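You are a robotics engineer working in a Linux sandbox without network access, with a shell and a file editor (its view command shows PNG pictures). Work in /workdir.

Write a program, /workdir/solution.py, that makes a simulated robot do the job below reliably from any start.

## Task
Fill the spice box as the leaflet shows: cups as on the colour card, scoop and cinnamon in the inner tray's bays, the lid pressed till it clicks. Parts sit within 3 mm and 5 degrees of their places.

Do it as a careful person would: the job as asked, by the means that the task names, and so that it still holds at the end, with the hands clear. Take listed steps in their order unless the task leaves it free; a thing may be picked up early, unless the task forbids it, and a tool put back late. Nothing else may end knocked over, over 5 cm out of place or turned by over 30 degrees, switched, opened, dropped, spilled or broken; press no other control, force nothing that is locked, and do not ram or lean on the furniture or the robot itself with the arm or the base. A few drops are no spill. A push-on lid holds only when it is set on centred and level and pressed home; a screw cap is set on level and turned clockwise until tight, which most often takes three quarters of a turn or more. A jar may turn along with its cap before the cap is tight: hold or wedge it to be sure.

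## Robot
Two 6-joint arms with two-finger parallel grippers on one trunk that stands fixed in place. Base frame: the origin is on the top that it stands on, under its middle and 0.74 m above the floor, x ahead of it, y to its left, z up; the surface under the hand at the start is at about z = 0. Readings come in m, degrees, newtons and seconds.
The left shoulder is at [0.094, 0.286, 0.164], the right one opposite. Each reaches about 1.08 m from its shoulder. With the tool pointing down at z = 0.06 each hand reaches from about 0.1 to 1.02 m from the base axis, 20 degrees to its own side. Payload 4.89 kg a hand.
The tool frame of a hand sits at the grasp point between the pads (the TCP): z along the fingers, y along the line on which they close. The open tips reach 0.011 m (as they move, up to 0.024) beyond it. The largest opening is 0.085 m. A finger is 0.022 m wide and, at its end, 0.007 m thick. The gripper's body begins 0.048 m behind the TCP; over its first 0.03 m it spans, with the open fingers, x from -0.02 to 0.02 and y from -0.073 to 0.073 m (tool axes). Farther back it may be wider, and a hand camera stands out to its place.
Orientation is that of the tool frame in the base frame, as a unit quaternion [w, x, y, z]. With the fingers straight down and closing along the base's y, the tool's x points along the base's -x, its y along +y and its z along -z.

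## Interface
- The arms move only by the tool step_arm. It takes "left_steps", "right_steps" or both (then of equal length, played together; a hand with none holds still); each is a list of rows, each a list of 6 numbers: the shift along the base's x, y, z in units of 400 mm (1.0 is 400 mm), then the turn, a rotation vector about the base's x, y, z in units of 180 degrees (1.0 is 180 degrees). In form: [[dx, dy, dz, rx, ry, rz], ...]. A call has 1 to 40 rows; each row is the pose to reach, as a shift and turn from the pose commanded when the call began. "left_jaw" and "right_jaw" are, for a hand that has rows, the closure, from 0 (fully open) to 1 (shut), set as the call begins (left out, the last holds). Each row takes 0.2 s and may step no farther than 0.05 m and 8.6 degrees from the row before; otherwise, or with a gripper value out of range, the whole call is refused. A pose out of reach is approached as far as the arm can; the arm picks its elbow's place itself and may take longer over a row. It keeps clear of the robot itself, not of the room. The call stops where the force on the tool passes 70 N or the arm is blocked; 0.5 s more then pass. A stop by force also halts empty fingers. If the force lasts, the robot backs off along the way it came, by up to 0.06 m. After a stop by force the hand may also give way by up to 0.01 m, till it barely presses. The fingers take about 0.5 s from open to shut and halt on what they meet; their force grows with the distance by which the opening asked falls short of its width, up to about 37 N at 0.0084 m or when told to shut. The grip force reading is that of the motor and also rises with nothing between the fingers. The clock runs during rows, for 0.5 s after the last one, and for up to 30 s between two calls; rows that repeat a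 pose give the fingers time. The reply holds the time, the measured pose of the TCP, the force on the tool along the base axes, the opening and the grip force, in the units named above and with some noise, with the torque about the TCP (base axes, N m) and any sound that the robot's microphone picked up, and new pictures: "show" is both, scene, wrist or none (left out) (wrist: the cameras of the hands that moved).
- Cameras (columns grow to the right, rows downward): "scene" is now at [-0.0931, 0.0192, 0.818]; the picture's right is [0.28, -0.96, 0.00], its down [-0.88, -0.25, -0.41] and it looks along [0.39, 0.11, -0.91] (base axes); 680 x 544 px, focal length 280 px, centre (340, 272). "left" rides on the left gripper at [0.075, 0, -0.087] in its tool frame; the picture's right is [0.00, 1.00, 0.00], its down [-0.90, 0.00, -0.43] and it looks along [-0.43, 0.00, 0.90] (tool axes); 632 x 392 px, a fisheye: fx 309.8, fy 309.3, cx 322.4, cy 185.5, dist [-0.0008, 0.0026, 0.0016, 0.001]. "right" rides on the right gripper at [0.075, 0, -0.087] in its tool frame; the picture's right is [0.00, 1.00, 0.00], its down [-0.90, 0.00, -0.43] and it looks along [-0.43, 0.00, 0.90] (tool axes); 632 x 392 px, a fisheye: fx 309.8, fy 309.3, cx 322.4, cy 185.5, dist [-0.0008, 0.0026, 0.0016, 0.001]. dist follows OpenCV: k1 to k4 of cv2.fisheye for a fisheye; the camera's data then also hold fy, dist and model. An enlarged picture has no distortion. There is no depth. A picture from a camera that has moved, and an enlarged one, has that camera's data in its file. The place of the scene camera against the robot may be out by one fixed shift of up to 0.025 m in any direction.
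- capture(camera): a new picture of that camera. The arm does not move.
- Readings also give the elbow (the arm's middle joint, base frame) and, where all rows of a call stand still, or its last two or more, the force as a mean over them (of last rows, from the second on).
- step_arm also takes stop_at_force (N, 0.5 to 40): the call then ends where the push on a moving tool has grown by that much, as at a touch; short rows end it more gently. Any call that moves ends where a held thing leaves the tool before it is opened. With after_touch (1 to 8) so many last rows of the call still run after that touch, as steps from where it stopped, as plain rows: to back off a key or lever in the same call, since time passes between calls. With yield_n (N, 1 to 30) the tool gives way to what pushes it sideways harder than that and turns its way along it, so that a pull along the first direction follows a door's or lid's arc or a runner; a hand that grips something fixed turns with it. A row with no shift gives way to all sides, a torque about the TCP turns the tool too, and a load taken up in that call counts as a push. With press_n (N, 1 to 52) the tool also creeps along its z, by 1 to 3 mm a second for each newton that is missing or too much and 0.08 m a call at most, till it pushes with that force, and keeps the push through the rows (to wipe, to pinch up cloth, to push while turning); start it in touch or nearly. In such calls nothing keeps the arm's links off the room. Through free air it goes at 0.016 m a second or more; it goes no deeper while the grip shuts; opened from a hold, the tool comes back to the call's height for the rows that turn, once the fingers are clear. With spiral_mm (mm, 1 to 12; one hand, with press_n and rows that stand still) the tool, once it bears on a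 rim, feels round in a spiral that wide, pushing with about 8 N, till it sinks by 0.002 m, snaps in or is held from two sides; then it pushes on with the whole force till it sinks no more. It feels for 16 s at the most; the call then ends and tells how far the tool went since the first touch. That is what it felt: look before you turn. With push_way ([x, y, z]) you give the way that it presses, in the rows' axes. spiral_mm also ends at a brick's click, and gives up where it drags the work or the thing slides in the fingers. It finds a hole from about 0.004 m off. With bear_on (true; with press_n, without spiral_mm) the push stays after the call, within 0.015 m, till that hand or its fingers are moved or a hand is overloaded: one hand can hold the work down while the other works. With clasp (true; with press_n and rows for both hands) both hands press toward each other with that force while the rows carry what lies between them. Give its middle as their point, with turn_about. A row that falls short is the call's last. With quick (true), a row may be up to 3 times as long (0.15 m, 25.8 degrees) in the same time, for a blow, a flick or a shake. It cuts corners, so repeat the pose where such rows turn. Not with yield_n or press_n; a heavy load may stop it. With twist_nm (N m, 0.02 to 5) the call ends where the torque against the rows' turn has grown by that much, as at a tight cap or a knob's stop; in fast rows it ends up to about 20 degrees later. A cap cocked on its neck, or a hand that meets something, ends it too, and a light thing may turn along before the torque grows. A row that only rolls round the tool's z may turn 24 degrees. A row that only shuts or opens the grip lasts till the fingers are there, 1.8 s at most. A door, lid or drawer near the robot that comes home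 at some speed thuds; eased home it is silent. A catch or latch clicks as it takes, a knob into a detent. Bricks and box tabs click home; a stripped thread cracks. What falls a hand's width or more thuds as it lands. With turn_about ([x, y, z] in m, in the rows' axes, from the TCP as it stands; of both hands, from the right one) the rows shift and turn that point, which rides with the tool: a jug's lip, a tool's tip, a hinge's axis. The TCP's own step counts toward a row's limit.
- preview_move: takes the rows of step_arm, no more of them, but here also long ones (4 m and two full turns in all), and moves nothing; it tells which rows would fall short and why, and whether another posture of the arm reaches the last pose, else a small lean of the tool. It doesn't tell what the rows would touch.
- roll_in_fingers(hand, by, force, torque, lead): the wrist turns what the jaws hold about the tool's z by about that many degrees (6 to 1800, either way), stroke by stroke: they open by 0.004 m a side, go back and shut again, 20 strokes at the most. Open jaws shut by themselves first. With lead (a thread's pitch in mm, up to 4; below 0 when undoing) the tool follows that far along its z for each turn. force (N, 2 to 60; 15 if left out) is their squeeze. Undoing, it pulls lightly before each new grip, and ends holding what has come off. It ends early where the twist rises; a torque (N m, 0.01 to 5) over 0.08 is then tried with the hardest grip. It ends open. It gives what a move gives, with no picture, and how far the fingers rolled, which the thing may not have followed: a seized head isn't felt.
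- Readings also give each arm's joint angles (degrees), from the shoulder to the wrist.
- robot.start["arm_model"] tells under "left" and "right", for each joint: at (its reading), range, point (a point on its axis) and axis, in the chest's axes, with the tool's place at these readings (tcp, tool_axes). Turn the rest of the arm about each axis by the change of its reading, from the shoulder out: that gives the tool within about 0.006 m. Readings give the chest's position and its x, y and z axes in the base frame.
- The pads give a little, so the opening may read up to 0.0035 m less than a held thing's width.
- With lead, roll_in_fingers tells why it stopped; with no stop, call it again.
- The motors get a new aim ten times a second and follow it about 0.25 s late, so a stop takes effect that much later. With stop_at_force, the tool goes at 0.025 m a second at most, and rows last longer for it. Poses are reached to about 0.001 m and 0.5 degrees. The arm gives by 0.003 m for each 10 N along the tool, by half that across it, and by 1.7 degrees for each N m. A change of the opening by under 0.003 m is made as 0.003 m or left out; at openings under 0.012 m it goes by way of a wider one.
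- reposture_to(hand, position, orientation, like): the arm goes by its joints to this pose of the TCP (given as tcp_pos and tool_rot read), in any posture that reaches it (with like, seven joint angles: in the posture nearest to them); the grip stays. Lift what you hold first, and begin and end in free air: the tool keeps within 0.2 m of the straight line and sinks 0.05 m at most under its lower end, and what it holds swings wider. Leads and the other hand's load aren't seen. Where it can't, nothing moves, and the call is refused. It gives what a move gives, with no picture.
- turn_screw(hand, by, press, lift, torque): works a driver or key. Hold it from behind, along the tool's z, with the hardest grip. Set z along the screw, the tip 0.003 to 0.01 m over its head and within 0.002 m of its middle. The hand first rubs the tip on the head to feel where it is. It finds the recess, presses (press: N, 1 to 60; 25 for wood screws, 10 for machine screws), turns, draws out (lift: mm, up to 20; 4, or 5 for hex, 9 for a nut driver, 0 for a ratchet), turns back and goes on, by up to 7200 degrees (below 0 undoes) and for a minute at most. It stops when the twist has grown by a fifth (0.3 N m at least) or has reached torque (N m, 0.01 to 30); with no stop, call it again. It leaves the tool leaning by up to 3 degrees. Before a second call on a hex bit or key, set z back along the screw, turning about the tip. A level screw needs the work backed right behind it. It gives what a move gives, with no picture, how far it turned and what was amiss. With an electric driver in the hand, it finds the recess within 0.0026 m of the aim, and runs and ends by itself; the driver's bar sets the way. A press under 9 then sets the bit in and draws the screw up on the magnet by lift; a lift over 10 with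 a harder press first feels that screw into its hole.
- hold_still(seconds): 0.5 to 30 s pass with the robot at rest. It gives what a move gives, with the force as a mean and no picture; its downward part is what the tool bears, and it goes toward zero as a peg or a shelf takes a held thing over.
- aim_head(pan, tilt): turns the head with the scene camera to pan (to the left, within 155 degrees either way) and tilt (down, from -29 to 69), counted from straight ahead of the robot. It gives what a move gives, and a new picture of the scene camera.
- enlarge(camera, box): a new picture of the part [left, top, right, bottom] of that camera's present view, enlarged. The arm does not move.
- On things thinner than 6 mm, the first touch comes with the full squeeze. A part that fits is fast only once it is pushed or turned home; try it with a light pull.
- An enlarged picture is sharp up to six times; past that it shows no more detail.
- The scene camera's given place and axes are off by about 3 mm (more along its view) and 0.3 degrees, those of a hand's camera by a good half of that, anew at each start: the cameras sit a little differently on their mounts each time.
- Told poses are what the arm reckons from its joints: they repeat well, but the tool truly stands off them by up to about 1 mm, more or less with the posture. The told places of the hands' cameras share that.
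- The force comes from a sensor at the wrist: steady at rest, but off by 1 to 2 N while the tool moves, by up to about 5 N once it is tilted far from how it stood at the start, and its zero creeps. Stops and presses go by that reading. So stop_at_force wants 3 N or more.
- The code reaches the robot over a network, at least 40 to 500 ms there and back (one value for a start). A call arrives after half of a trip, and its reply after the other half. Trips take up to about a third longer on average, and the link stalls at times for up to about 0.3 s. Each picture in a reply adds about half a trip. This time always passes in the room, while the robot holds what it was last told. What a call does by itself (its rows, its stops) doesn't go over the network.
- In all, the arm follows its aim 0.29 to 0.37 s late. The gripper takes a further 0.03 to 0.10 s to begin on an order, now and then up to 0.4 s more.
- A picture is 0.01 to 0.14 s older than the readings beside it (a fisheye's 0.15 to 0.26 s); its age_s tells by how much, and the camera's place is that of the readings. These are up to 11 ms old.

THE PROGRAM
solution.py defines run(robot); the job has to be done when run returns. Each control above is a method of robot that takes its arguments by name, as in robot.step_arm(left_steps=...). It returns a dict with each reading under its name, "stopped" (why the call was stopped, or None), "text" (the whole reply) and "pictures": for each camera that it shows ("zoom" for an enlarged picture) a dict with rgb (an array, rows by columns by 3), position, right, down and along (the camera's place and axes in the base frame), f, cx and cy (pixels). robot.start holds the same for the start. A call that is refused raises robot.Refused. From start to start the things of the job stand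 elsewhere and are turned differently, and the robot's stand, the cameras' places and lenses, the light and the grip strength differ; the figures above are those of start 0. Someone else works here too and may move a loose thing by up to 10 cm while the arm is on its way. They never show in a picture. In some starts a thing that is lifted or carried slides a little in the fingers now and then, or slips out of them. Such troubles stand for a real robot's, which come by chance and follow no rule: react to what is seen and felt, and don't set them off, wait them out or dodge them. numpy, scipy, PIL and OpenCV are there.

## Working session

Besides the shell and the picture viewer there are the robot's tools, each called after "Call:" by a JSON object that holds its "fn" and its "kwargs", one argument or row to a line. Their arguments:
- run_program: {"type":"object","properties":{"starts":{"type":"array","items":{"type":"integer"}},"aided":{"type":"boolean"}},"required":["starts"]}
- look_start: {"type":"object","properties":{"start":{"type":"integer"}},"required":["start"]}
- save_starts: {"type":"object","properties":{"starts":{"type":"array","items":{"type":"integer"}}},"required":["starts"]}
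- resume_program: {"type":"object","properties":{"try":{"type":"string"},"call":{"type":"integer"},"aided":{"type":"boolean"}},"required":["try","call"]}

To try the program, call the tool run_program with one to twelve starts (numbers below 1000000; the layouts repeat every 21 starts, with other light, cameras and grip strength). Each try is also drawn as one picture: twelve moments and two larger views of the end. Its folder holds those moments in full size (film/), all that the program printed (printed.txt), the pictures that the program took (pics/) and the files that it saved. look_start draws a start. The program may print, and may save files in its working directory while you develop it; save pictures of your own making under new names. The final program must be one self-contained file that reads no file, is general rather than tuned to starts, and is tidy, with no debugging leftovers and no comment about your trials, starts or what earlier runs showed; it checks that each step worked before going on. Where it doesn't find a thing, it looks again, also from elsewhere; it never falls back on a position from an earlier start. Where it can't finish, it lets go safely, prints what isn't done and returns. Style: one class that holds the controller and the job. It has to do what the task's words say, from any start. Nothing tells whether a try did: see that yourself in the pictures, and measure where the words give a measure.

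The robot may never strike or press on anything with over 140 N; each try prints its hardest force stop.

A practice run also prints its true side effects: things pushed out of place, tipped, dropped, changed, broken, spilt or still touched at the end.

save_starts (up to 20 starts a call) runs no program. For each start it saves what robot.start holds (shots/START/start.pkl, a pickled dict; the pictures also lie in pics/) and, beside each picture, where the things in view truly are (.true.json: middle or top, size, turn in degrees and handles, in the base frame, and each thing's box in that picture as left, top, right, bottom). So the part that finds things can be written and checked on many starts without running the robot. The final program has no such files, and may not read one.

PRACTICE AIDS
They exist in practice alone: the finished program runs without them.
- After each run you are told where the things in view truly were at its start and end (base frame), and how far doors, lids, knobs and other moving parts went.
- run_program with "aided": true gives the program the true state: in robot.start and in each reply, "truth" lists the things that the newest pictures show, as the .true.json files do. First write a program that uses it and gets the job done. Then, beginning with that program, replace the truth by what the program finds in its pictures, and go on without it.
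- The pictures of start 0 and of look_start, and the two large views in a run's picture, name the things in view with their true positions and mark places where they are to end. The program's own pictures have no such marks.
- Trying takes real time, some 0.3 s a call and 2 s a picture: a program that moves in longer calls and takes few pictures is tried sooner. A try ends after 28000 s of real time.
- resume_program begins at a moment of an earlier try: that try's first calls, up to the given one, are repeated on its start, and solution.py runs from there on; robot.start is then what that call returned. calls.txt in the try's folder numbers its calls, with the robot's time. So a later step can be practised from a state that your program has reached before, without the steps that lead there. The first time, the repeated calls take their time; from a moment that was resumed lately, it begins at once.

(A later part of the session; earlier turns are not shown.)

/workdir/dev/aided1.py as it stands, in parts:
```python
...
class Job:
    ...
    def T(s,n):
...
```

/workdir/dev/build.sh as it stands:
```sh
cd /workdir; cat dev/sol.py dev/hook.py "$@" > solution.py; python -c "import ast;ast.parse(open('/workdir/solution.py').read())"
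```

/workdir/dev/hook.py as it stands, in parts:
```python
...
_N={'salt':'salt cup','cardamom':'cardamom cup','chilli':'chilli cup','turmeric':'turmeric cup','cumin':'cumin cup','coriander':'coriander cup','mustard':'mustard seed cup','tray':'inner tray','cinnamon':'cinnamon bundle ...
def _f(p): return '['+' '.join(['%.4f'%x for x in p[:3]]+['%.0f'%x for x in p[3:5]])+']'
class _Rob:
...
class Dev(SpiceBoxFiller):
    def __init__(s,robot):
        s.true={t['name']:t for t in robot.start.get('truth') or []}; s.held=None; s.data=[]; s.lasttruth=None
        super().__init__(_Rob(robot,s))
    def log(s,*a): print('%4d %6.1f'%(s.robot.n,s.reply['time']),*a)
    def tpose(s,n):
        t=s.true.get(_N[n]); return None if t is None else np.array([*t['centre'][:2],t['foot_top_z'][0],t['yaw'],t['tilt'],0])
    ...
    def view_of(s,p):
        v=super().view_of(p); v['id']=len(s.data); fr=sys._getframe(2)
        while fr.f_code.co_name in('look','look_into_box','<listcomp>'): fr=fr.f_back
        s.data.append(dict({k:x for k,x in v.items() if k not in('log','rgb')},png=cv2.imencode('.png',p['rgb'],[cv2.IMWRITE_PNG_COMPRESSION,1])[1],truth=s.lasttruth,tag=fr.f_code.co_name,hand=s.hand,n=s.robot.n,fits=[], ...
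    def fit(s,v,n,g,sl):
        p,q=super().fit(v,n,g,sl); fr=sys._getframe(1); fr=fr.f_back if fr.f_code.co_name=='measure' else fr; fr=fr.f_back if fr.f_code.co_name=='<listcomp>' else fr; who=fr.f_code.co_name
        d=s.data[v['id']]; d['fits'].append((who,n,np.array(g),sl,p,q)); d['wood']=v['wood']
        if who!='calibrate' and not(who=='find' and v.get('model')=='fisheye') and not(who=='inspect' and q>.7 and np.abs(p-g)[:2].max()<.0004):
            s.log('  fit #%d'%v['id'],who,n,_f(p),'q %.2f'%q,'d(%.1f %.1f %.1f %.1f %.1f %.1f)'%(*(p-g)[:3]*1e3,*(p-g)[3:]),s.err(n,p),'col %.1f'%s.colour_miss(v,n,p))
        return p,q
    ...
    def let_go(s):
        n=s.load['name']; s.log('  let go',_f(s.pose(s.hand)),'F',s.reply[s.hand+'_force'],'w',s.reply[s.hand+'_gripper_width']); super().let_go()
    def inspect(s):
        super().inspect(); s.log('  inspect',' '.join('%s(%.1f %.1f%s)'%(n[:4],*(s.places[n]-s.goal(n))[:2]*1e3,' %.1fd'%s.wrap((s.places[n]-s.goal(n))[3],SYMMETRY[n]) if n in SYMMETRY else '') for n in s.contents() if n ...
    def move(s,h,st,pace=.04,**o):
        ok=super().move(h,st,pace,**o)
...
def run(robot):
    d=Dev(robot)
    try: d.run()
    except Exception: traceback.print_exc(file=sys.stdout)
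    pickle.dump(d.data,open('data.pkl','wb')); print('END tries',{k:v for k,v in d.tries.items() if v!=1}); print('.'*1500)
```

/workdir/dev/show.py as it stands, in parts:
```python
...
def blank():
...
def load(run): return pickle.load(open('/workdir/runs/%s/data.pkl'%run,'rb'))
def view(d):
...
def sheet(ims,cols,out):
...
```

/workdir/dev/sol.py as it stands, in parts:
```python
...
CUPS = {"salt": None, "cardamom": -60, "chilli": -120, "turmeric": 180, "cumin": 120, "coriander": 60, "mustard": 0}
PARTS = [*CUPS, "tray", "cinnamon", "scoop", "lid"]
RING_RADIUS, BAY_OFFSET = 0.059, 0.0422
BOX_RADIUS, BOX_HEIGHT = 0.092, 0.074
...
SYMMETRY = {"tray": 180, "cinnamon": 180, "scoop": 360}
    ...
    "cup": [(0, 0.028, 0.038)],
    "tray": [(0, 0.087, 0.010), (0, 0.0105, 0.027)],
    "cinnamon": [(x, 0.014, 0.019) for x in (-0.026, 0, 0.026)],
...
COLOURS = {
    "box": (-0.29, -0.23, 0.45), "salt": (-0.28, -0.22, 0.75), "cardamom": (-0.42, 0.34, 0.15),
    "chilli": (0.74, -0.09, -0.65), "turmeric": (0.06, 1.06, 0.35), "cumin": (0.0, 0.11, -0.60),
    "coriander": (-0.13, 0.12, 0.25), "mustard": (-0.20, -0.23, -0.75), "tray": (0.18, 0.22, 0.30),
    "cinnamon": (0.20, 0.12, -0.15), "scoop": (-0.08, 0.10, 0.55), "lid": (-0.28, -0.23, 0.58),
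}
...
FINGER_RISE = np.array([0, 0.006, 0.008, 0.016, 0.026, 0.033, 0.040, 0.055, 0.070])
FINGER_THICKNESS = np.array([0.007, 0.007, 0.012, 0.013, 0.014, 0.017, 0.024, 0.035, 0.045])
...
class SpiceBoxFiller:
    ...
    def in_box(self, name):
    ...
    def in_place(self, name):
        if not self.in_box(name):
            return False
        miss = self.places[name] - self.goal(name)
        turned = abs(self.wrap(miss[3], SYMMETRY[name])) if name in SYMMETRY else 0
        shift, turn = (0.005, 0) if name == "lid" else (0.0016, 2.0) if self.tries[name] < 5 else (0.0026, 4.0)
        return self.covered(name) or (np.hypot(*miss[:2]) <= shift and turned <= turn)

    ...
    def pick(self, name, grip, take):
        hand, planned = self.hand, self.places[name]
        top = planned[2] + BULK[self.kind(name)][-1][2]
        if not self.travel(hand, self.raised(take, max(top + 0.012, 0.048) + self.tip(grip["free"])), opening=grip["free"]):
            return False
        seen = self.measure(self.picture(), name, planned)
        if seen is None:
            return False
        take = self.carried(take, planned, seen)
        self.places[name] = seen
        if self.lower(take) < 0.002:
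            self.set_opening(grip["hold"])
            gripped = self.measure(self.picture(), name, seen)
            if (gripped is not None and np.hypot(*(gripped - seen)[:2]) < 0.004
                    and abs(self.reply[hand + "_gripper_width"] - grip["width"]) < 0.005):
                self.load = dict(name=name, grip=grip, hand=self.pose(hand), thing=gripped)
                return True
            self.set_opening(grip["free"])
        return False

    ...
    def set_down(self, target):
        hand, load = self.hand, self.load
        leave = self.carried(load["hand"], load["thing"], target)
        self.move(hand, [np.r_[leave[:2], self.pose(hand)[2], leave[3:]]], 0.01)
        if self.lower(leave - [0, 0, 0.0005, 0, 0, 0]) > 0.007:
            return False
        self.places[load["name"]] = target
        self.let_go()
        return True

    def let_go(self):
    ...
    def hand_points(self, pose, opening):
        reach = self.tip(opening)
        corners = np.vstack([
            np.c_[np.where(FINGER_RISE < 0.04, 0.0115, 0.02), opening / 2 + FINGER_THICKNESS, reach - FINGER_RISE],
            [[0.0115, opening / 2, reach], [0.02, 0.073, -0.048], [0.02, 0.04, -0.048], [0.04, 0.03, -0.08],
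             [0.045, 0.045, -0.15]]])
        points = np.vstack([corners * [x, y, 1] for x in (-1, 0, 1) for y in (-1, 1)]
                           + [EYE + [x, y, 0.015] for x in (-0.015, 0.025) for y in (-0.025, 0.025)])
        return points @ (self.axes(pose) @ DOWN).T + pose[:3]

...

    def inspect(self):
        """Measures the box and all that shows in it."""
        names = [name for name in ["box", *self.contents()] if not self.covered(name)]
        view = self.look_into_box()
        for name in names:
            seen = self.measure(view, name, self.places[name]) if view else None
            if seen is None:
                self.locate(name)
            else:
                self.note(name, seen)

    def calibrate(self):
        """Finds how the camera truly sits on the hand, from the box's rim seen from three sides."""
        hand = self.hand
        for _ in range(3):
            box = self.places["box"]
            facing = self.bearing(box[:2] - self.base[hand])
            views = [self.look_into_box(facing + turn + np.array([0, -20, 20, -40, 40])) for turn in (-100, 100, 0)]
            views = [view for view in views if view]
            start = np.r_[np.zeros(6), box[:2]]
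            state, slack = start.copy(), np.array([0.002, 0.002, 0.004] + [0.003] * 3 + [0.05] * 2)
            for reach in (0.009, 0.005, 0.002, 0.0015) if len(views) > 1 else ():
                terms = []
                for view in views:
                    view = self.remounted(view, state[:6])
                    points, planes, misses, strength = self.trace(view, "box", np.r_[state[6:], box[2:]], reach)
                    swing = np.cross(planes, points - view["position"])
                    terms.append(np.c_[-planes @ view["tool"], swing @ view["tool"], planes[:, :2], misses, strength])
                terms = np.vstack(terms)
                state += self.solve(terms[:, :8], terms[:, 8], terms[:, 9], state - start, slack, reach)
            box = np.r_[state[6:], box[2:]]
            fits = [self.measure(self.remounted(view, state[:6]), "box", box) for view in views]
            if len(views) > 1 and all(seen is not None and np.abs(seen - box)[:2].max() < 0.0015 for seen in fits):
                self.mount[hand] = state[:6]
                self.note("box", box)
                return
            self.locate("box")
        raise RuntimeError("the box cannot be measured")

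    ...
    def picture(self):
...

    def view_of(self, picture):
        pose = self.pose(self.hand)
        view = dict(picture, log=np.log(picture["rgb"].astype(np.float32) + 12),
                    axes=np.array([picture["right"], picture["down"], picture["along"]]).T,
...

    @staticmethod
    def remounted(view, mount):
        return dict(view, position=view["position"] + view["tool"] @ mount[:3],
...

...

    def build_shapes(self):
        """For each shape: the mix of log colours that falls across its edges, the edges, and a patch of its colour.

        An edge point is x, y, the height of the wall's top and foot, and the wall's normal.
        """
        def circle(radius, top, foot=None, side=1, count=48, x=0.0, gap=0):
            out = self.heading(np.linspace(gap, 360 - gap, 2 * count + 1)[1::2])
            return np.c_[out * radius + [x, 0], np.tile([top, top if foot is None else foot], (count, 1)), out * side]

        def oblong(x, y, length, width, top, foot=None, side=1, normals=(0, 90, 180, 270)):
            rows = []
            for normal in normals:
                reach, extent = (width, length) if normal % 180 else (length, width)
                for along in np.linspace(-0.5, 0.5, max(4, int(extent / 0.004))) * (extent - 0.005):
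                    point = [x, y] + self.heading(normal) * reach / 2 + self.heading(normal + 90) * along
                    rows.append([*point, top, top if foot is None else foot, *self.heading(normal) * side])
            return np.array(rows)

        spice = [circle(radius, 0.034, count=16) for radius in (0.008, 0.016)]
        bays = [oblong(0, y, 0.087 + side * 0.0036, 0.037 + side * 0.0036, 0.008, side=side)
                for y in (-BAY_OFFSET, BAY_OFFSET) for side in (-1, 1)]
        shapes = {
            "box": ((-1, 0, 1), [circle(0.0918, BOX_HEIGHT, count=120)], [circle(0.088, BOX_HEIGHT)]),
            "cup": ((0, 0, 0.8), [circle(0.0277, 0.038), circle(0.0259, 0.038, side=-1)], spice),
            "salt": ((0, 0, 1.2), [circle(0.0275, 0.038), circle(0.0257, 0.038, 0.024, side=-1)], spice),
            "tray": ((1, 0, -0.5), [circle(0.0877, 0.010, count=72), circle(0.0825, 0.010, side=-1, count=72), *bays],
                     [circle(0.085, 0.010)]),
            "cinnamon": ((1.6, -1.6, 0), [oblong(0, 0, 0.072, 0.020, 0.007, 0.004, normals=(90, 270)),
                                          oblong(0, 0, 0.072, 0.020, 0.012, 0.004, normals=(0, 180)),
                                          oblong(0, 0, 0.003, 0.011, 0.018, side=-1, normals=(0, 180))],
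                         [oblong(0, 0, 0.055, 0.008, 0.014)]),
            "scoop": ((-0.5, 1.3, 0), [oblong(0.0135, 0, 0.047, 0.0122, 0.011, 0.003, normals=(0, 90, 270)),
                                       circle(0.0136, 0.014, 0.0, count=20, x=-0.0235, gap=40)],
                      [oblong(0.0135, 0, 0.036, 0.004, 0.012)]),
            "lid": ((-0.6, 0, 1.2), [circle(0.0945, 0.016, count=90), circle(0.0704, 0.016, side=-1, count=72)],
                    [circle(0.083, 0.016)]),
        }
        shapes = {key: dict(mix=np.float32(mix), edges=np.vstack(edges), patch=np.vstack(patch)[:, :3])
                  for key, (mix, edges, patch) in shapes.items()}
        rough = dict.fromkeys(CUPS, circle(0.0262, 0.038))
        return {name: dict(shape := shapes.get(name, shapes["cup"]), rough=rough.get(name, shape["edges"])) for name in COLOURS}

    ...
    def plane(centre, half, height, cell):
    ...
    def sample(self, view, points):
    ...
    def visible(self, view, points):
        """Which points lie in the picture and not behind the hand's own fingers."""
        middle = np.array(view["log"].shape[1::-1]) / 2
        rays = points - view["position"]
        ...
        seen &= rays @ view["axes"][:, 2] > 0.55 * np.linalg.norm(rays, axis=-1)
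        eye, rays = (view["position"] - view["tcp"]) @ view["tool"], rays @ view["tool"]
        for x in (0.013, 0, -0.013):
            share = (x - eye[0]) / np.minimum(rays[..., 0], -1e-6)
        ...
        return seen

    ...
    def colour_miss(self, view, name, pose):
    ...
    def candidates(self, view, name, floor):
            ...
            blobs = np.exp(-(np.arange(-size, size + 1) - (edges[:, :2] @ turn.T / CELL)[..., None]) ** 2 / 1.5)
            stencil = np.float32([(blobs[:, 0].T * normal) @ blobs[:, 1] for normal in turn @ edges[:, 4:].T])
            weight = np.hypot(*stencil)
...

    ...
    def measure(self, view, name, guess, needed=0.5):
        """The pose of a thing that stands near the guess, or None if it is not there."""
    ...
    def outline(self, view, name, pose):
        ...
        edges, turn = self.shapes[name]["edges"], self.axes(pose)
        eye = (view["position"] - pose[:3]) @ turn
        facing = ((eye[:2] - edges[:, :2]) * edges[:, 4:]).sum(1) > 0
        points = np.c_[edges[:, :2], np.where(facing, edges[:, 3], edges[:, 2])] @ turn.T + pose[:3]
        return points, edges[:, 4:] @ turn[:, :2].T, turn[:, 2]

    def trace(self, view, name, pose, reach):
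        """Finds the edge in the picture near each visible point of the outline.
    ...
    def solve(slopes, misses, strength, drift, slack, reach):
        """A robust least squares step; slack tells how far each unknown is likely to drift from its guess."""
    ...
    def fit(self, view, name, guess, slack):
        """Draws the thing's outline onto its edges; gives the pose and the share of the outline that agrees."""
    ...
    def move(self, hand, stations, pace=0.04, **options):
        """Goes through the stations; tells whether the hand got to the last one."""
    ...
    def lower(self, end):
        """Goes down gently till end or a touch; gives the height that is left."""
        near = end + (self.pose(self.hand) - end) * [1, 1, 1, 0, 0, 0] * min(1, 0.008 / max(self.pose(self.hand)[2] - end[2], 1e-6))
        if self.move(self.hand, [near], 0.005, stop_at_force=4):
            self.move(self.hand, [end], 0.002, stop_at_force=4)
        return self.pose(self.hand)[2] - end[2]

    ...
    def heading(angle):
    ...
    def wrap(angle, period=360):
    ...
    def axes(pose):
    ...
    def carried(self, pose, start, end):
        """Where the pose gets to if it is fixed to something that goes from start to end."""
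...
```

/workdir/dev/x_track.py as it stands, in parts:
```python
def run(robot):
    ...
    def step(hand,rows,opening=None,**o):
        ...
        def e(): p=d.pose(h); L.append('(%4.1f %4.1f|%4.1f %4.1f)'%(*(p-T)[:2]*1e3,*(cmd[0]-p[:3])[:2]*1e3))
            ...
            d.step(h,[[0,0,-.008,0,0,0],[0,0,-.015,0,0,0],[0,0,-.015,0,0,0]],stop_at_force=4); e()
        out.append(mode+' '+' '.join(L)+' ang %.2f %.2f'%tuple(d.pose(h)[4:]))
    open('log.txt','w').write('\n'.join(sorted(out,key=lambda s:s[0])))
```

View /workdir/pics/a.png

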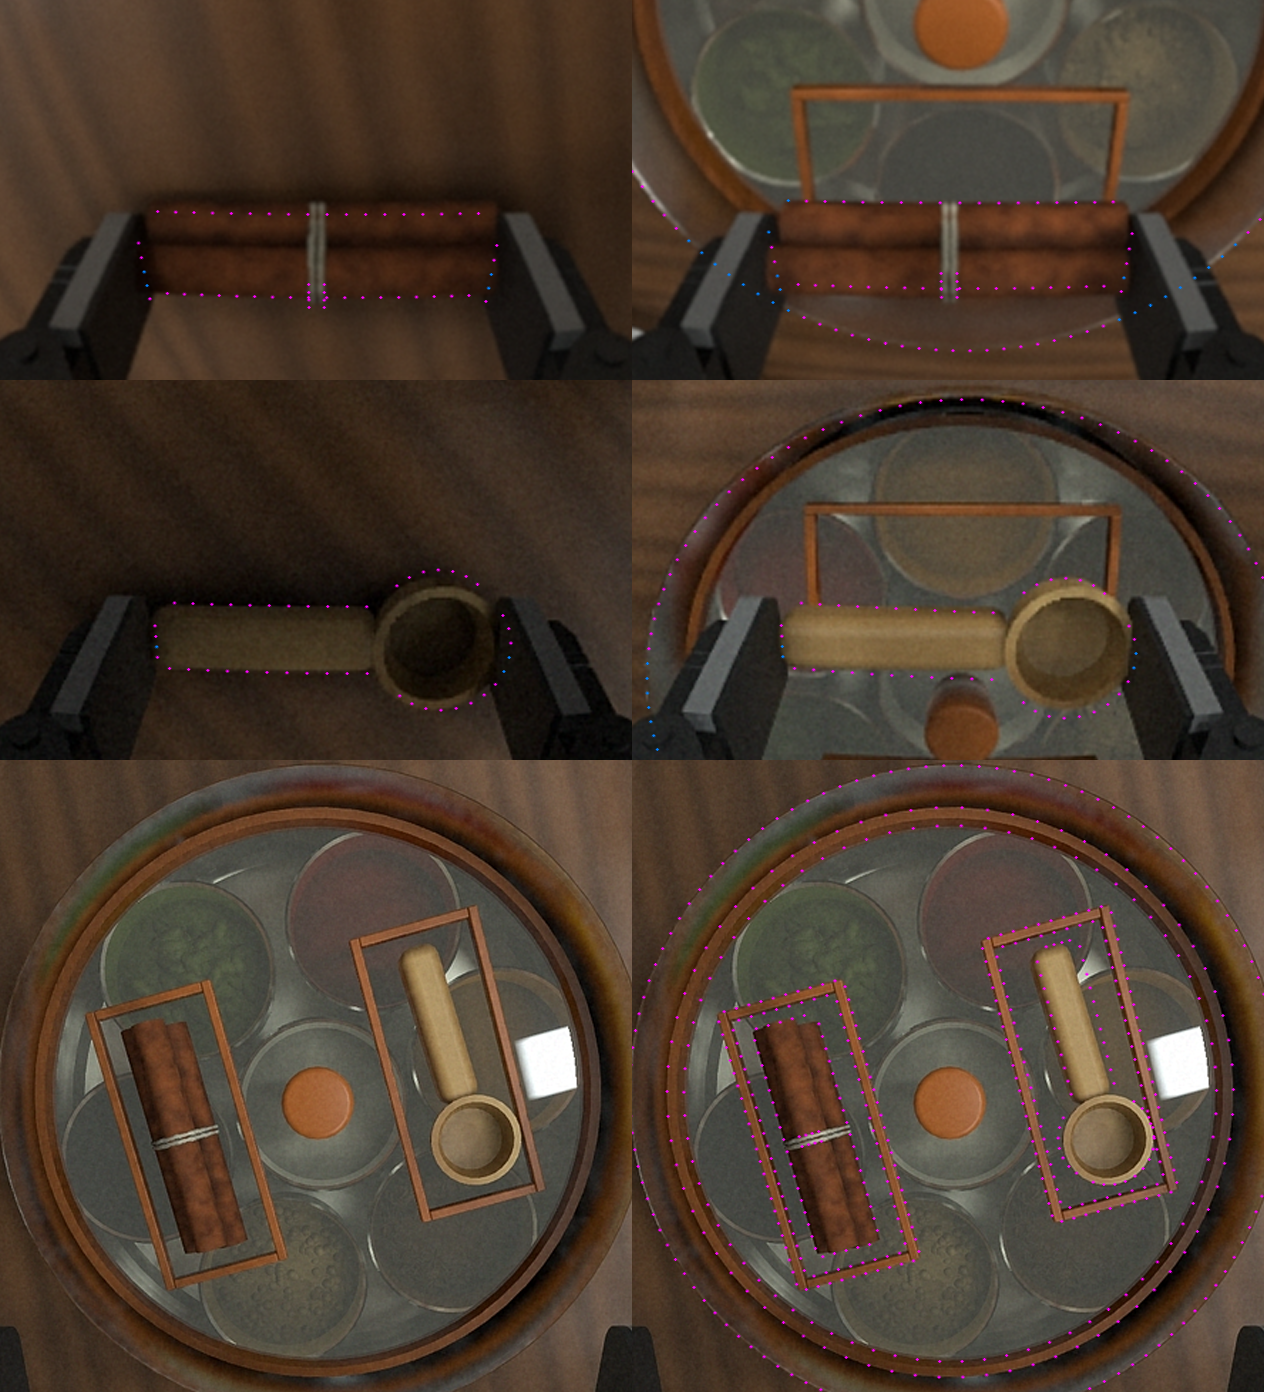

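```bash
cd /workdir; python - <<'E'
import sys; sys.path.insert(0,'dev')
import show,cv2,numpy as np,sol
S=show.blank(); D=show.load('017_start2')
v=show.view(D[174]); f=[f for f in v['fits'] if f[1]=='scoop'][0]; print(f, v['position'])
pose=f[2].copy()
for reach in (.007,.004,.002):
    pts,pl,m,st=S.trace(v,'scoop',pose,reach)
    print(reach,'miss',(m*1e3).round(1)); print(' str',st.round(2))
    hinges=np.radians([[0,0,1],[*S.heading(pose[3]+90),0],S.axes(pose)[:,0]])
    sl=np.c_[pl,np.cross(pts-pose[:3],pl)@hinges.T]; step=S.solve(sl,m,st,pose-f[2],sol.STANDING,reach); pose+=step; print(step.round(4))
# orthophotos of scoop and cinnamon from all zoom views
ims=[]
for r in ('017_start2','017_start3','017_start0'):
  for d in show.load(r):
    for f in d['fits']:
        if f[1] in('scoop','cinnamon') and f[5]>.65 and d.get('model')!='fisheye' and d['tag']=='find':
            v=show.view(d); g=np.stack(np.meshgrid(np.arange(-.05,.05,.00025),np.arange(-.025,.025,.00025),[.011]),-1)[:,:,0]@S.axes(f[4]).T+f[4][:3]
            im=np.clip((np.exp(S.sample(v,g))-12)*1.4,0,255).astype(np.uint8)[...,::-1].copy(); e=(v['position']-f[4][:3])@S.axes(f[4])
            cv2.putText(im,'%.2f %.2f'%(e[0]/e[2],e[1]/e[2]),(3,14),0,.5,(255,255,255)); ims.append(im)
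show.sheet(ims,3,'pics/a.png')
E
```

```text
('inspect', 'scoop', array([ 1.66479699e-01,  1.25557039e-01,  4.50000000e-02, -9.00803794e+01,
        0.00000000e+00,  0.00000000e+00]), array([1.e-02, 1.e-02, 7.e-04, 1.e+01, 1.e-02, 1.e-02]), array([ 1.65380769e-01,  1.25276178e-01,  4.48570442e-02, -8.99964067e+01,
       -1.12334914e-05, -2.46301437e-05]), np.float64(0.5217391304347826)) [0.20840254 0.12436698 0.30698206]
0.007 miss [ 3.4  3.6  3.4  3.4 -0.4 -0.4 -0.8 -1.  -1.2 -1.2 -1.4 -1.8 -2.2 -2.2
 -2.4 -0.8 -0.8 -0.8 -1.  -1.2 -1.4 -1.6 -1.8  1.  -2.2 -2.6 -2.4 -2.8
 -2.8 -2.6 -2.4 -2.  -1.4 -0.8  3.6  2.6 -0.2 -0.2  0.2  0.4  0.6  0.6
  0.6  0.8  0.8  0.8]
 str [0.2  0.26 0.32 0.34 0.28 0.36 0.3  0.33 0.28 0.31 0.29 0.31 0.28 0.31
 0.3  0.16 0.17 0.2  0.17 0.19 0.15 0.18 0.16 0.15 0.27 0.16 0.29 0.29
 0.38 0.27 0.27 0.26 0.24 0.27 0.39 0.47 0.38 0.39 0.41 0.36 0.37 0.87
 0.83 0.9  0.42 0.36]
[-7.0000e-04 -8.0000e-04  4.0000e-04  1.9931e+00 -0.0000e+00 -2.0000e-04]
0.004 miss [ 2.4  2.6  2.6  2.8 -1.2 -0.8 -0.8 -1.  -1.  -1.  -1.2 -1.2 -1.4 -1.4
 -1.4 -1.6 -1.8 -1.6 -1.6 -1.8 -1.8 -1.8 -3.  -3.1 -2.  -2.6 -2.  -1.8
 -1.6 -1.2 -0.6 -0.2  0.6  0.8  0.6  0.4  0.2  0.  -0.2 -0.4 -0.4 -0.8
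 -1.  -0.8 -1.  -1. ]
 str [0.25 0.29 0.3  0.4  0.27 0.36 0.3  0.33 0.26 0.3  0.29 0.33 0.26 0.3
 0.31 0.19 0.17 0.2  0.17 0.18 0.17 0.17 0.13 0.14 0.27 0.11 0.33 0.29
 0.37 0.29 0.26 0.27 0.27 0.26 0.3  0.36 0.39 0.43 0.37 0.35 0.69 0.91
 0.81 0.84 0.4  0.37]
[-1.000e-04  2.000e-04 -4.000e-04 -5.927e-01  0.000e+00  1.000e-04]
0.002 miss [-4.  -1.4 -1.6 -1.8 -0.8 -0.4 -0.4 -0.6 -0.8 -0.8 -1.  -1.  -1.4 -1.2
 -1.4 -1.6 -1.8 -1.8 -1.8 -1.8 -2.  -2.   1.6 -3.9 -3.9 -0.2 -2.  -1.8
 -1.8 -1.2 -0.8 -0.4  0.4  0.6  0.4  0.4  0.2 -0.  -0.2 -0.2 -0.2 -0.6
 -0.8 -0.6 -0.8 -0.8]
 str [0.   0.15 0.2  0.2  0.28 0.36 0.3  0.33 0.26 0.31 0.29 0.33 0.27 0.3
 0.31 0.19 0.18 0.19 0.17 0.18 0.17 0.18 0.   0.   0.   0.02 0.32 0.29
 0.36 0.28 0.27 0.27 0.27 0.27 0.29 0.35 0.39 0.41 0.38 0.36 0.62 0.88
 0.81 0.89 0.41 0.37]
[-3.000e-04  6.000e-04 -3.000e-04 -9.141e-01  0.000e+00  1.000e-04]
```

View /workdir/pics/a.png

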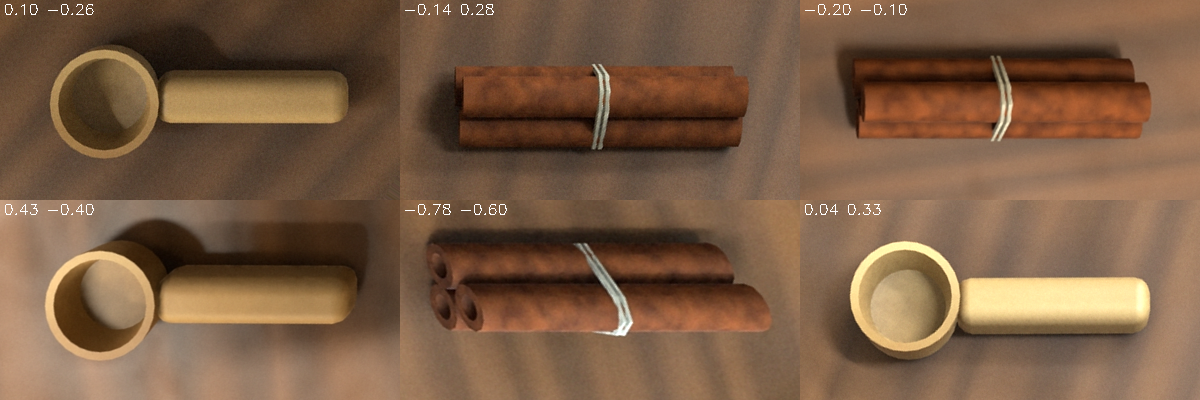

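```bash
cd /workdir; python - <<'E'
s=open('dev/sol.py').read()
def rep(a,b):
    global s
    assert s.count(a)==1,(s.count(a),a); s=s.replace(a,b)
a=s.index('    def build_shapes(self):'); b=s.index('    @staticmethod\n    def plane(')
s=s[:a]+'''    def build_shapes(self):
        """For each thing: the mix of log colours that falls across its edges, the edges, and a patch of its colour.

        An edge is cut across at many points.  Each cut has five corners: x, y, z and the edge's normal.
        """
        def cuts(points, normals, profile):
            out, z = np.array(profile + profile[-1:] * (5 - len(profile))).T
            return np.array([np.c_[point + out[:, None] * normal, z, [normal] * 5] for point, normal in zip(points, normals)])

        def circle(radius, *heights, side=1, count=48, x=0.0, gap=0):
            out = self.heading(np.linspace(gap, 360 - gap, 2 * count + 1)[1::2])
            return cuts(out * radius + [x, 0], out * side, [(0, z) for z in heights])

        def lines(x, y, length, apart, normal, profile, side=1):
            marks = np.linspace(-0.5, 0.5, max(3, int(length / 0.004)))[:, None] * length * self.heading(normal + 90)
            return np.vstack([cuts(marks + [x, y] + out * apart / 2, [out * side] * len(marks), profile)
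                              for out in self.heading(np.array([normal, normal + 180]))])

        spice = [circle(radius, 0.034, count=16) for radius in (0.008, 0.016)]
        bays = [lines(0, y, length - 0.009, apart + side * 0.0036, normal, [(0, 0.008)], side)
                for y in (-BAY_OFFSET, BAY_OFFSET) for side in (-1, 1)
                for length, apart, normal in ((0.087, 0.037, 90), (0.037, 0.087, 0))]
        sticks = [(0.0094, 0.0026), (0.010, 0.005), (0.0094, 0.0074), (0.0042, 0.0165), (0.003, 0.0177)]
        shapes = {
            "box": ((-1, 0, 1), [circle(0.0918, BOX_HEIGHT, count=120)], [circle(0.088, BOX_HEIGHT)]),
            "cup": ((0, 0, 0.8), [circle(0.0277, 0.038), circle(0.0259, 0.038, side=-1)], spice),
            "salt": ((0, 0, 1.2), [circle(0.0275, 0.038), circle(0.0257, 0.038, 0.024, side=-1)], spice),
            "tray": ((1, 0, -0.5), [circle(0.0877, 0.010, count=72), circle(0.0825, 0.010, side=-1, count=72), *bays],
                     [circle(0.085, 0.010)]),
            "cinnamon": ((1.6, -1.6, 0), [lines(0, 0, 0.066, 0, 90, sticks),
                                          lines(0, 0, 0.012, 0.072, 0, [(0, 0.003), (0, 0.010)]),
                                          lines(0, 0, 0.005, 0.003, 0, [(0, 0.0185)], side=-1)],
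                         [lines(0, 0, 0.055, 0.006, 90, [(0, 0.015)])]),
            "scoop": ((-0.5, 1.3, 0), [lines(0.0135, 0, 0.040, 0.011, 90, [(0, 0.011), (0, 0.006)]),
                                       circle(0.0135, 0.014, count=16, x=-0.0235, gap=40),
                                       circle(0.0113, 0.014, side=-1, count=16, x=-0.0235)],
                      [lines(0.0135, 0, 0.032, 0.004, 90, [(0, 0.012)])]),
            "lid": ((-0.6, 0, 1.2), [circle(0.0945, 0.016, count=90), circle(0.0704, 0.016, side=-1, count=72)],
                    [circle(0.083, 0.016)]),
        }
        shapes = {key: dict(mix=np.float32(mix), edges=np.vstack(edges), patch=np.vstack(patch)[:, 0, :3])
                  for key, (mix, edges, patch) in shapes.items()}
        rough = dict.fromkeys(CUPS, circle(0.0262, 0.038))
        rough["scoop"] = shapes["scoop"]["edges"][:-16]
        return {name: dict(shape := shapes.get(name, shapes["cup"]), rough=rough.get(name, shape["edges"])[:, 1]) for name in COLOURS}

'''+s[b:]
rep('turn @ edges[:, 4:].T','turn @ edges[:, 3:].T')
rep('''        eye = (view["position"] - pose[:3]) @ turn
        facing = ((eye[:2] - edges[:, :2]) * edges[:, 4:]).sum(1) > 0
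        points = np.c_[edges[:, :2], np.where(facing, edges[:, 3], edges[:, 2])] @ turn.T + pose[:3]
        return points, edges[:, 4:] @ turn[:, :2].T, turn[:, 2]
''','''        rays = edges[..., :3] - (view["position"] - pose[:3]) @ turn
        outermost = edges[np.arange(len(edges)), ((rays[..., :2] * edges[..., 3:]).sum(-1) / rays[..., 2]).argmin(1)]
        return outermost[:, :3] @ turn.T + pose[:3], outermost[:, 3:] @ turn[:, :2].T, turn[:, 2]
''')
rep('''        """Which points lie in the picture and not behind the hand's own fingers."""''','''        """Which points lie in the picture and not behind the box's wall or the hand's own fingers."""''')
rep('''        eye, rays = (view["position"] - view["tcp"]) @ view["tool"], rays @ view["tool"]
''','''        if "box" in self.places:
            level = points + rays * np.maximum(BOX_HEIGHT - 0.004 - points[..., 2:], 0) / rays[..., 2:]
            seen &= np.equal(*(np.linalg.norm(at[..., :2] - self.places["box"][:2], axis=-1) < 0.089 for at in (points, level)))
        eye, rays = (view["position"] - view["tcp"]) @ view["tool"], rays @ view["tool"]
''')
rep('''            np.c_[np.where(FINGER_RISE < 0.04, 0.0115, 0.02), opening / 2 + FINGER_THICKNESS, reach - FINGER_RISE],
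            [[0.0115, opening / 2, reach], [0.02, 0.073, -0.048],''','''            np.c_[np.where(FINGER_RISE < 0.03, 0.0115, 0.0135), opening / 2 + FINGER_THICKNESS, reach - FINGER_RISE],
            [[0.0115, opening / 2, reach], [0.02, opening / 2 + 0.014, reach - 0.039], [0.02, 0.073, -0.048],''')
rep('''[0.02, 0.073, -0.048], [0.02, 0.04, -0.048], [0.04, 0.03, -0.08],
             [0.045, 0.045, -0.15]]])''','''[0.02, 0.073, -0.048],
             [0.02, 0.04, -0.048], [0.04, 0.03, -0.08], [0.045, 0.045, -0.15]]])''')
rep('"tray": [(0, 0.087, 0.010),','"tray": [(0, 0.087, 0.008),')
rep('''        self.move(hand, [np.r_[leave[:2], self.pose(hand)[2], leave[3:]]], 0.01)
        if self.lower(leave - [0, 0, 0.0005, 0, 0, 0]) > 0.007:''','''        self.move(hand, [np.r_[leave[:2], self.pose(hand)[2] - 0.006, leave[3:]]], 0.004)
        if self.lower(leave - [0, 0, 0.0005, 0, 0, 0]) > 0.007:''')
rep('''            self.move(self.hand, [end], 0.002, stop_at_force=4)
''','''            drop = (end[2] - self.pose(self.hand)[2]) / 0.4
            self.step(self.hand, [[0, 0, share * drop, 0, 0, 0] for share in (0.25, 0.5, 0.75, 1, 1)], stop_at_force=4)
''')
rep('''        near = end + (self.pose(self.hand) - end) * [1, 1, 1, 0, 0, 0] * min(1, 0.008 / max(self.pose(self.hand)[2] - end[2], 1e-6))
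''','''        near = end + [0, 0, np.clip(self.pose(self.hand)[2] - end[2], 0, 0.008), 0, 0, 0]
''')
rep('(0.0016, 2.0) if self.tries[name] < 5 else (0.0026, 4.0)','(0.002, 2.5) if self.tries[name] < 5 else (0.0026, 4.0)')
open('dev/sol.py','w').write(s)
h=open('dev/hook.py').read()
h=h.replace("""    def log(s,*a): print('%4d %6.1f'%(s.robot.n,s.reply['time']),*a)
""","""    def log(s,*a): print('%4d %6.1f'%(s.robot.n,s.reply['time']),*a,file=_LOG,flush=True)
    def rel(s,p):
        h=s.pose(s.hand); return (s.axes([0,0,0,h[3],0,0]).T@(p[:3]-h[:3])*1e3)
    def trel(s,n):
        t=s.tpose(n); return np.r_[s.rel(t),t[4]] if t is not None else np.full(4,np.nan)
    def set_down(s,target):
        l=s.load; n=l['name']; s.rec=dict(name=n,hand=s.hand,w=l['grip']['width'],target=target,yaw=l['hand'][3],seen=s.rel(l['thing']),held=s.trel(n),leave=s.carried(l['hand'],l['thing'],target),box=s.places['box'].copy(),tbox=s.tpose('box'))
        return super().set_down(target)
    def set_opening(s,o):
        n=s.load and s.load['name']
        if n: s.rec.update(down=s.trel(n),at=s.pose(s.hand),F=s.reply[s.hand+'_force'])
        super().set_opening(o)
        if n: s.rec.update(open=s.trel(n))
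""").replace("def _f(p)","_LOG=open('log.txt','w'); _REC=[]\ndef _f(p)")
h=h.replace("""super().let_go()
""","""super().let_go()
        r=s.rec; r.update(end=s.tpose(n),tbox2=s.tpose('box')); _REC.append(r); s.rec={}
        if 'seen' in r: s.log('  rel seen',r['seen'].round(1),'held',r['held'].round(1),'down',r['down'].round(1),'open',r['open'].round(1),'track',((r['at']-r['leave'])[:3]*1e3).round(1))
""").replace("s.held=None; s.data","s.held=None; s.rec={}; s.data")
h=h.replace("pickle.dump(d.data,open('data.pkl','wb'));","pickle.dump(d.data,open('data.pkl','wb')); pickle.dump(_REC,open('rec.pkl','wb'));").replace("; print('.'*1500)","")
h=h.replace("load=s.load and dict(s.load),","load=s.load and dict(s.load),box=s.places.get('box',np.zeros(0)).copy(),")
open('dev/hook.py','w').write(h)
E
cat > dev/refit.py <<'E'
# refit.py names runs... : repeats logged fits with the present sol.py, prints errors against truth (box-relative where possible)
import sys,glob,os; sys.path.insert(0,'/workdir/dev')
import show,numpy as np,sol
N={'salt':'salt cup','cardamom':'cardamom cup','chilli':'chilli cup','turmeric':'turmeric cup','cumin':'cumin cup','coriander':'coriander cup','mustard':'mustard seed cup','tray':'inner tray','cinnamon':'cinnamon bundle','scoop':'spice scoop','lid':'spice box lid','box':'spice box'}
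def tp(d,n):
    for t in d['truth'] or []:
        if t['name']==N[n]: return np.array([*t['centre'][:2],t['foot_top_z'][0],t['yaw'],t['tilt'],0])
def cases(names,runs,whos=None):
    for r in runs:
        for p in sorted(glob.glob('/workdir/runs/'+r)):
            if not os.path.exists(p+'/data.pkl'): continue
            for d in show.load(os.path.basename(p)):
                fs=[f for f in d['fits'] if f[1] in names and (whos is None or f[0] in whos)]
                if fs:
                    v=show.view(d)
                    for f in fs: yield os.path.basename(p),d,v,f
def setbox(S,d):
    b=d.get('box'); b=tp(d,'box') if b is None else b
    S.places={'box':b} if b is not None and len(b) else {}
if __name__=='__main__':
    S=show.blank()
    for r,d,v,f in cases(sys.argv[1].split(','),sys.argv[2:]):
        t=tp(d,f[1]); setbox(S,d)
        if t is None or np.hypot(*(t-f[2])[:2])>.012: continue
        p,q=S.fit(v,f[1],f[2],f[3]); e=lambda p:'(%4.1f %4.1f %4.1f %4.1f)'%(*(p-t)[:3]*1e3,S.wrap(p[3]-t[3],sol.SYMMETRY[f[1]]) if f[1] in sol.SYMMETRY else 0)
        print(r,'#%d'%d['id'],f[0],f[1],'fish' if v.get('model')=='fisheye' else 'zoom','old q %.2f'%f[5],e(f[4]),'new q %.2f'%q,e(p),'col %.1f'%S.colour_miss(v,f[1],p))
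E
python dev/refit.py scoop,cinnamon '017_*' | grep -v "find.*fish"; python dev/refit.py turmeric 017_start0 | tail -4
```

```text
017_start0 #1 find cinnamon zoom old q 0.83 ( 1.7  1.7  0.1 -0.1) new q 0.86 ( 1.3  1.6 -0.0 -0.0) col 0.9
017_start0 #4 find scoop zoom old q 0.78 ( 1.4  0.4 -0.0  0.9) new q 0.88 ( 1.4  0.2  0.1  1.3) col 0.5
017_start1 #5 find cinnamon zoom old q 0.85 ( 2.6  0.7 -0.1  0.6) new q 0.91 ( 2.7  0.4  0.0  0.6) col 0.6
017_start1 #6 find scoop zoom old q 0.78 ( 1.7  1.5 -0.2 -0.2) new q 0.98 ( 1.7  1.5  0.0 -0.2) col 0.7
017_start12 #1 find scoop zoom old q 0.76 ( 1.1 -2.3 -0.1  0.0) new q 0.96 ( 1.1 -2.5  0.0  0.4) col 0.4
017_start12 #4 find cinnamon zoom old q 0.89 ( 3.5  0.1 -0.0  0.5) new q 0.90 ( 3.6 -0.1  0.0  0.3) col 0.6
017_start2 #1 find scoop zoom old q 0.83 ( 2.3 -2.5 -0.1 -0.1) new q 1.00 ( 2.2 -2.6  0.0 -0.6) col 0.5
017_start2 #4 find cinnamon zoom old q 0.87 ( 2.8 -2.0 -0.1  0.0) new q 0.91 ( 2.8 -2.0  0.1 -0.0) col 0.7
017_start2 #165 pick cinnamon fish old q 0.85 ( 0.8 -1.0  0.3 -0.2) new q 0.86 ( 0.7 -1.0  0.1 -0.4) col 0.7
017_start2 #166 pick cinnamon fish old q 0.66 ( 0.0 -3.6  0.1 -0.4) new q 0.93 ( 0.9 -1.2  0.0 -0.2) col 0.7
017_start2 #167 check_load cinnamon fish old q 0.55 (-0.1 -0.9  0.7  0.4) new q 0.93 ( 0.2 -0.8  0.8  0.3) col 0.5
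017_start2 #169 inspect cinnamon zoom old q 0.96 ( 1.0 -1.6 -0.1 -0.2) new q 0.95 ( 1.1 -1.5  0.0 -0.1) col 0.6
017_start2 #170 pick scoop fish old q 0.87 (-0.0 -0.5 -0.1 -0.3) new q 1.00 (-0.2 -0.8  0.2 -0.7) col 0.5
017_start2 #171 pick scoop fish old q 0.69 (-0.5  0.5 -0.2 -0.8) new q 0.78 ( 0.4 -1.3  0.2 -1.2) col 1.1
017_start2 #172 check_load scoop fish old q 0.57 ( 1.7 -0.3  0.4 -3.1) new q 0.73 (-0.1 -0.7  0.5 -1.7) col 0.5
017_start2 #174 inspect cinnamon zoom old q 0.96 ( 0.7 -1.3 -0.1 -0.1) new q 0.98 ( 0.8 -1.2  0.1 -0.1) col 0.7
017_start2 #174 inspect scoop zoom old q 0.52 (-0.6 -0.7 -0.1 -3.0) new q 0.90 ( 0.3 -0.7  0.0 -1.5) col 0.6
017_start3 #3 find cinnamon zoom old q 0.91 (-1.6  1.8 -0.0 -0.7) new q 0.95 (-1.7  1.6  0.0 -0.7) col 1.0
017_start3 #10 find scoop zoom old q 0.61 (-2.9  1.7 -0.1  0.9) new q 0.98 (-2.8  1.2 -0.0  0.1) col 0.5
017_start3 #25 find scoop zoom old q 0.78 (-1.5  2.2 -0.2 -0.6) new q 0.83 (-1.4  1.6  0.0 -1.8) col 1.1
017_start8 #1 find scoop zoom old q 0.72 (-0.9 -1.1 -0.2 -0.2) new q 0.98 (-0.8 -1.2  0.0 -0.4) col 0.8
017_start8 #4 find cinnamon zoom old q 0.93 (-0.9 -1.6 -0.1  0.1) new q 0.93 (-0.9 -1.6  0.0  0.1) col 0.8
017_start0 #103 find turmeric zoom old q 0.83 (-0.6 -0.1  0.1  0.0) new q 0.83 (-0.6 -0.1  0.1  0.0) col 1.2
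017_start0 #104 pick turmeric fish old q 0.43 ( 0.2 -0.2 -0.1  0.0) new q 0.38 (-0.3 -0.2 -0.1  0.0) col 2.8
017_start0 #105 find turmeric fish old q 0.76 (-0.5 -0.2  0.0  0.0) new q 0.73 (-0.5 -0.2 -0.5  0.0) col 1.5
017_start0 #106 find turmeric zoom old q 0.82 (-0.3 -0.2  0.2  0.0) new q 0.82 (-0.3 -0.2  0.2  0.0) col 1.1
```

```bash
cd /workdir; python - <<'E'
s=open('dev/sol.py').read()
def rep(a,b):
    global s
    assert s.count(a)==1,(s.count(a),a); s=s.replace(a,b)
rep('seen = self.measure(self.picture(), name, planned)','seen = self.sight(name)')
rep('gripped = self.measure(self.picture(), name, seen)','gripped = self.sight(name)')
rep('''    def inspect(self):''','''    def sight(self, name):
        """The part's pose as seen from where the hand is, or None.  Behind the box's wall it goes by the box."""
        view = self.picture()
        seen = self.measure(view, name, self.places[name])
        if seen is None and self.in_box(name) and self.measure(view, "box", self.places["box"]) is not None:
            return self.places[name]
        return seen

    def inspect(self):''')
open('dev/sol.py','w').write(s)
h=open('dev/hook.py').read()
h=h.replace("fr=fr.f_back if fr.f_code.co_name=='<listcomp>' else fr;","fr=fr.f_back if fr.f_code.co_name in('<listcomp>','sight') else fr;").replace("in('look','look_into_box','<listcomp>')","in('look','look_into_box','<listcomp>','sight')")
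open('dev/hook.py','w').write(h)
E
sh dev/build.sh
```

```text
(no output)
```

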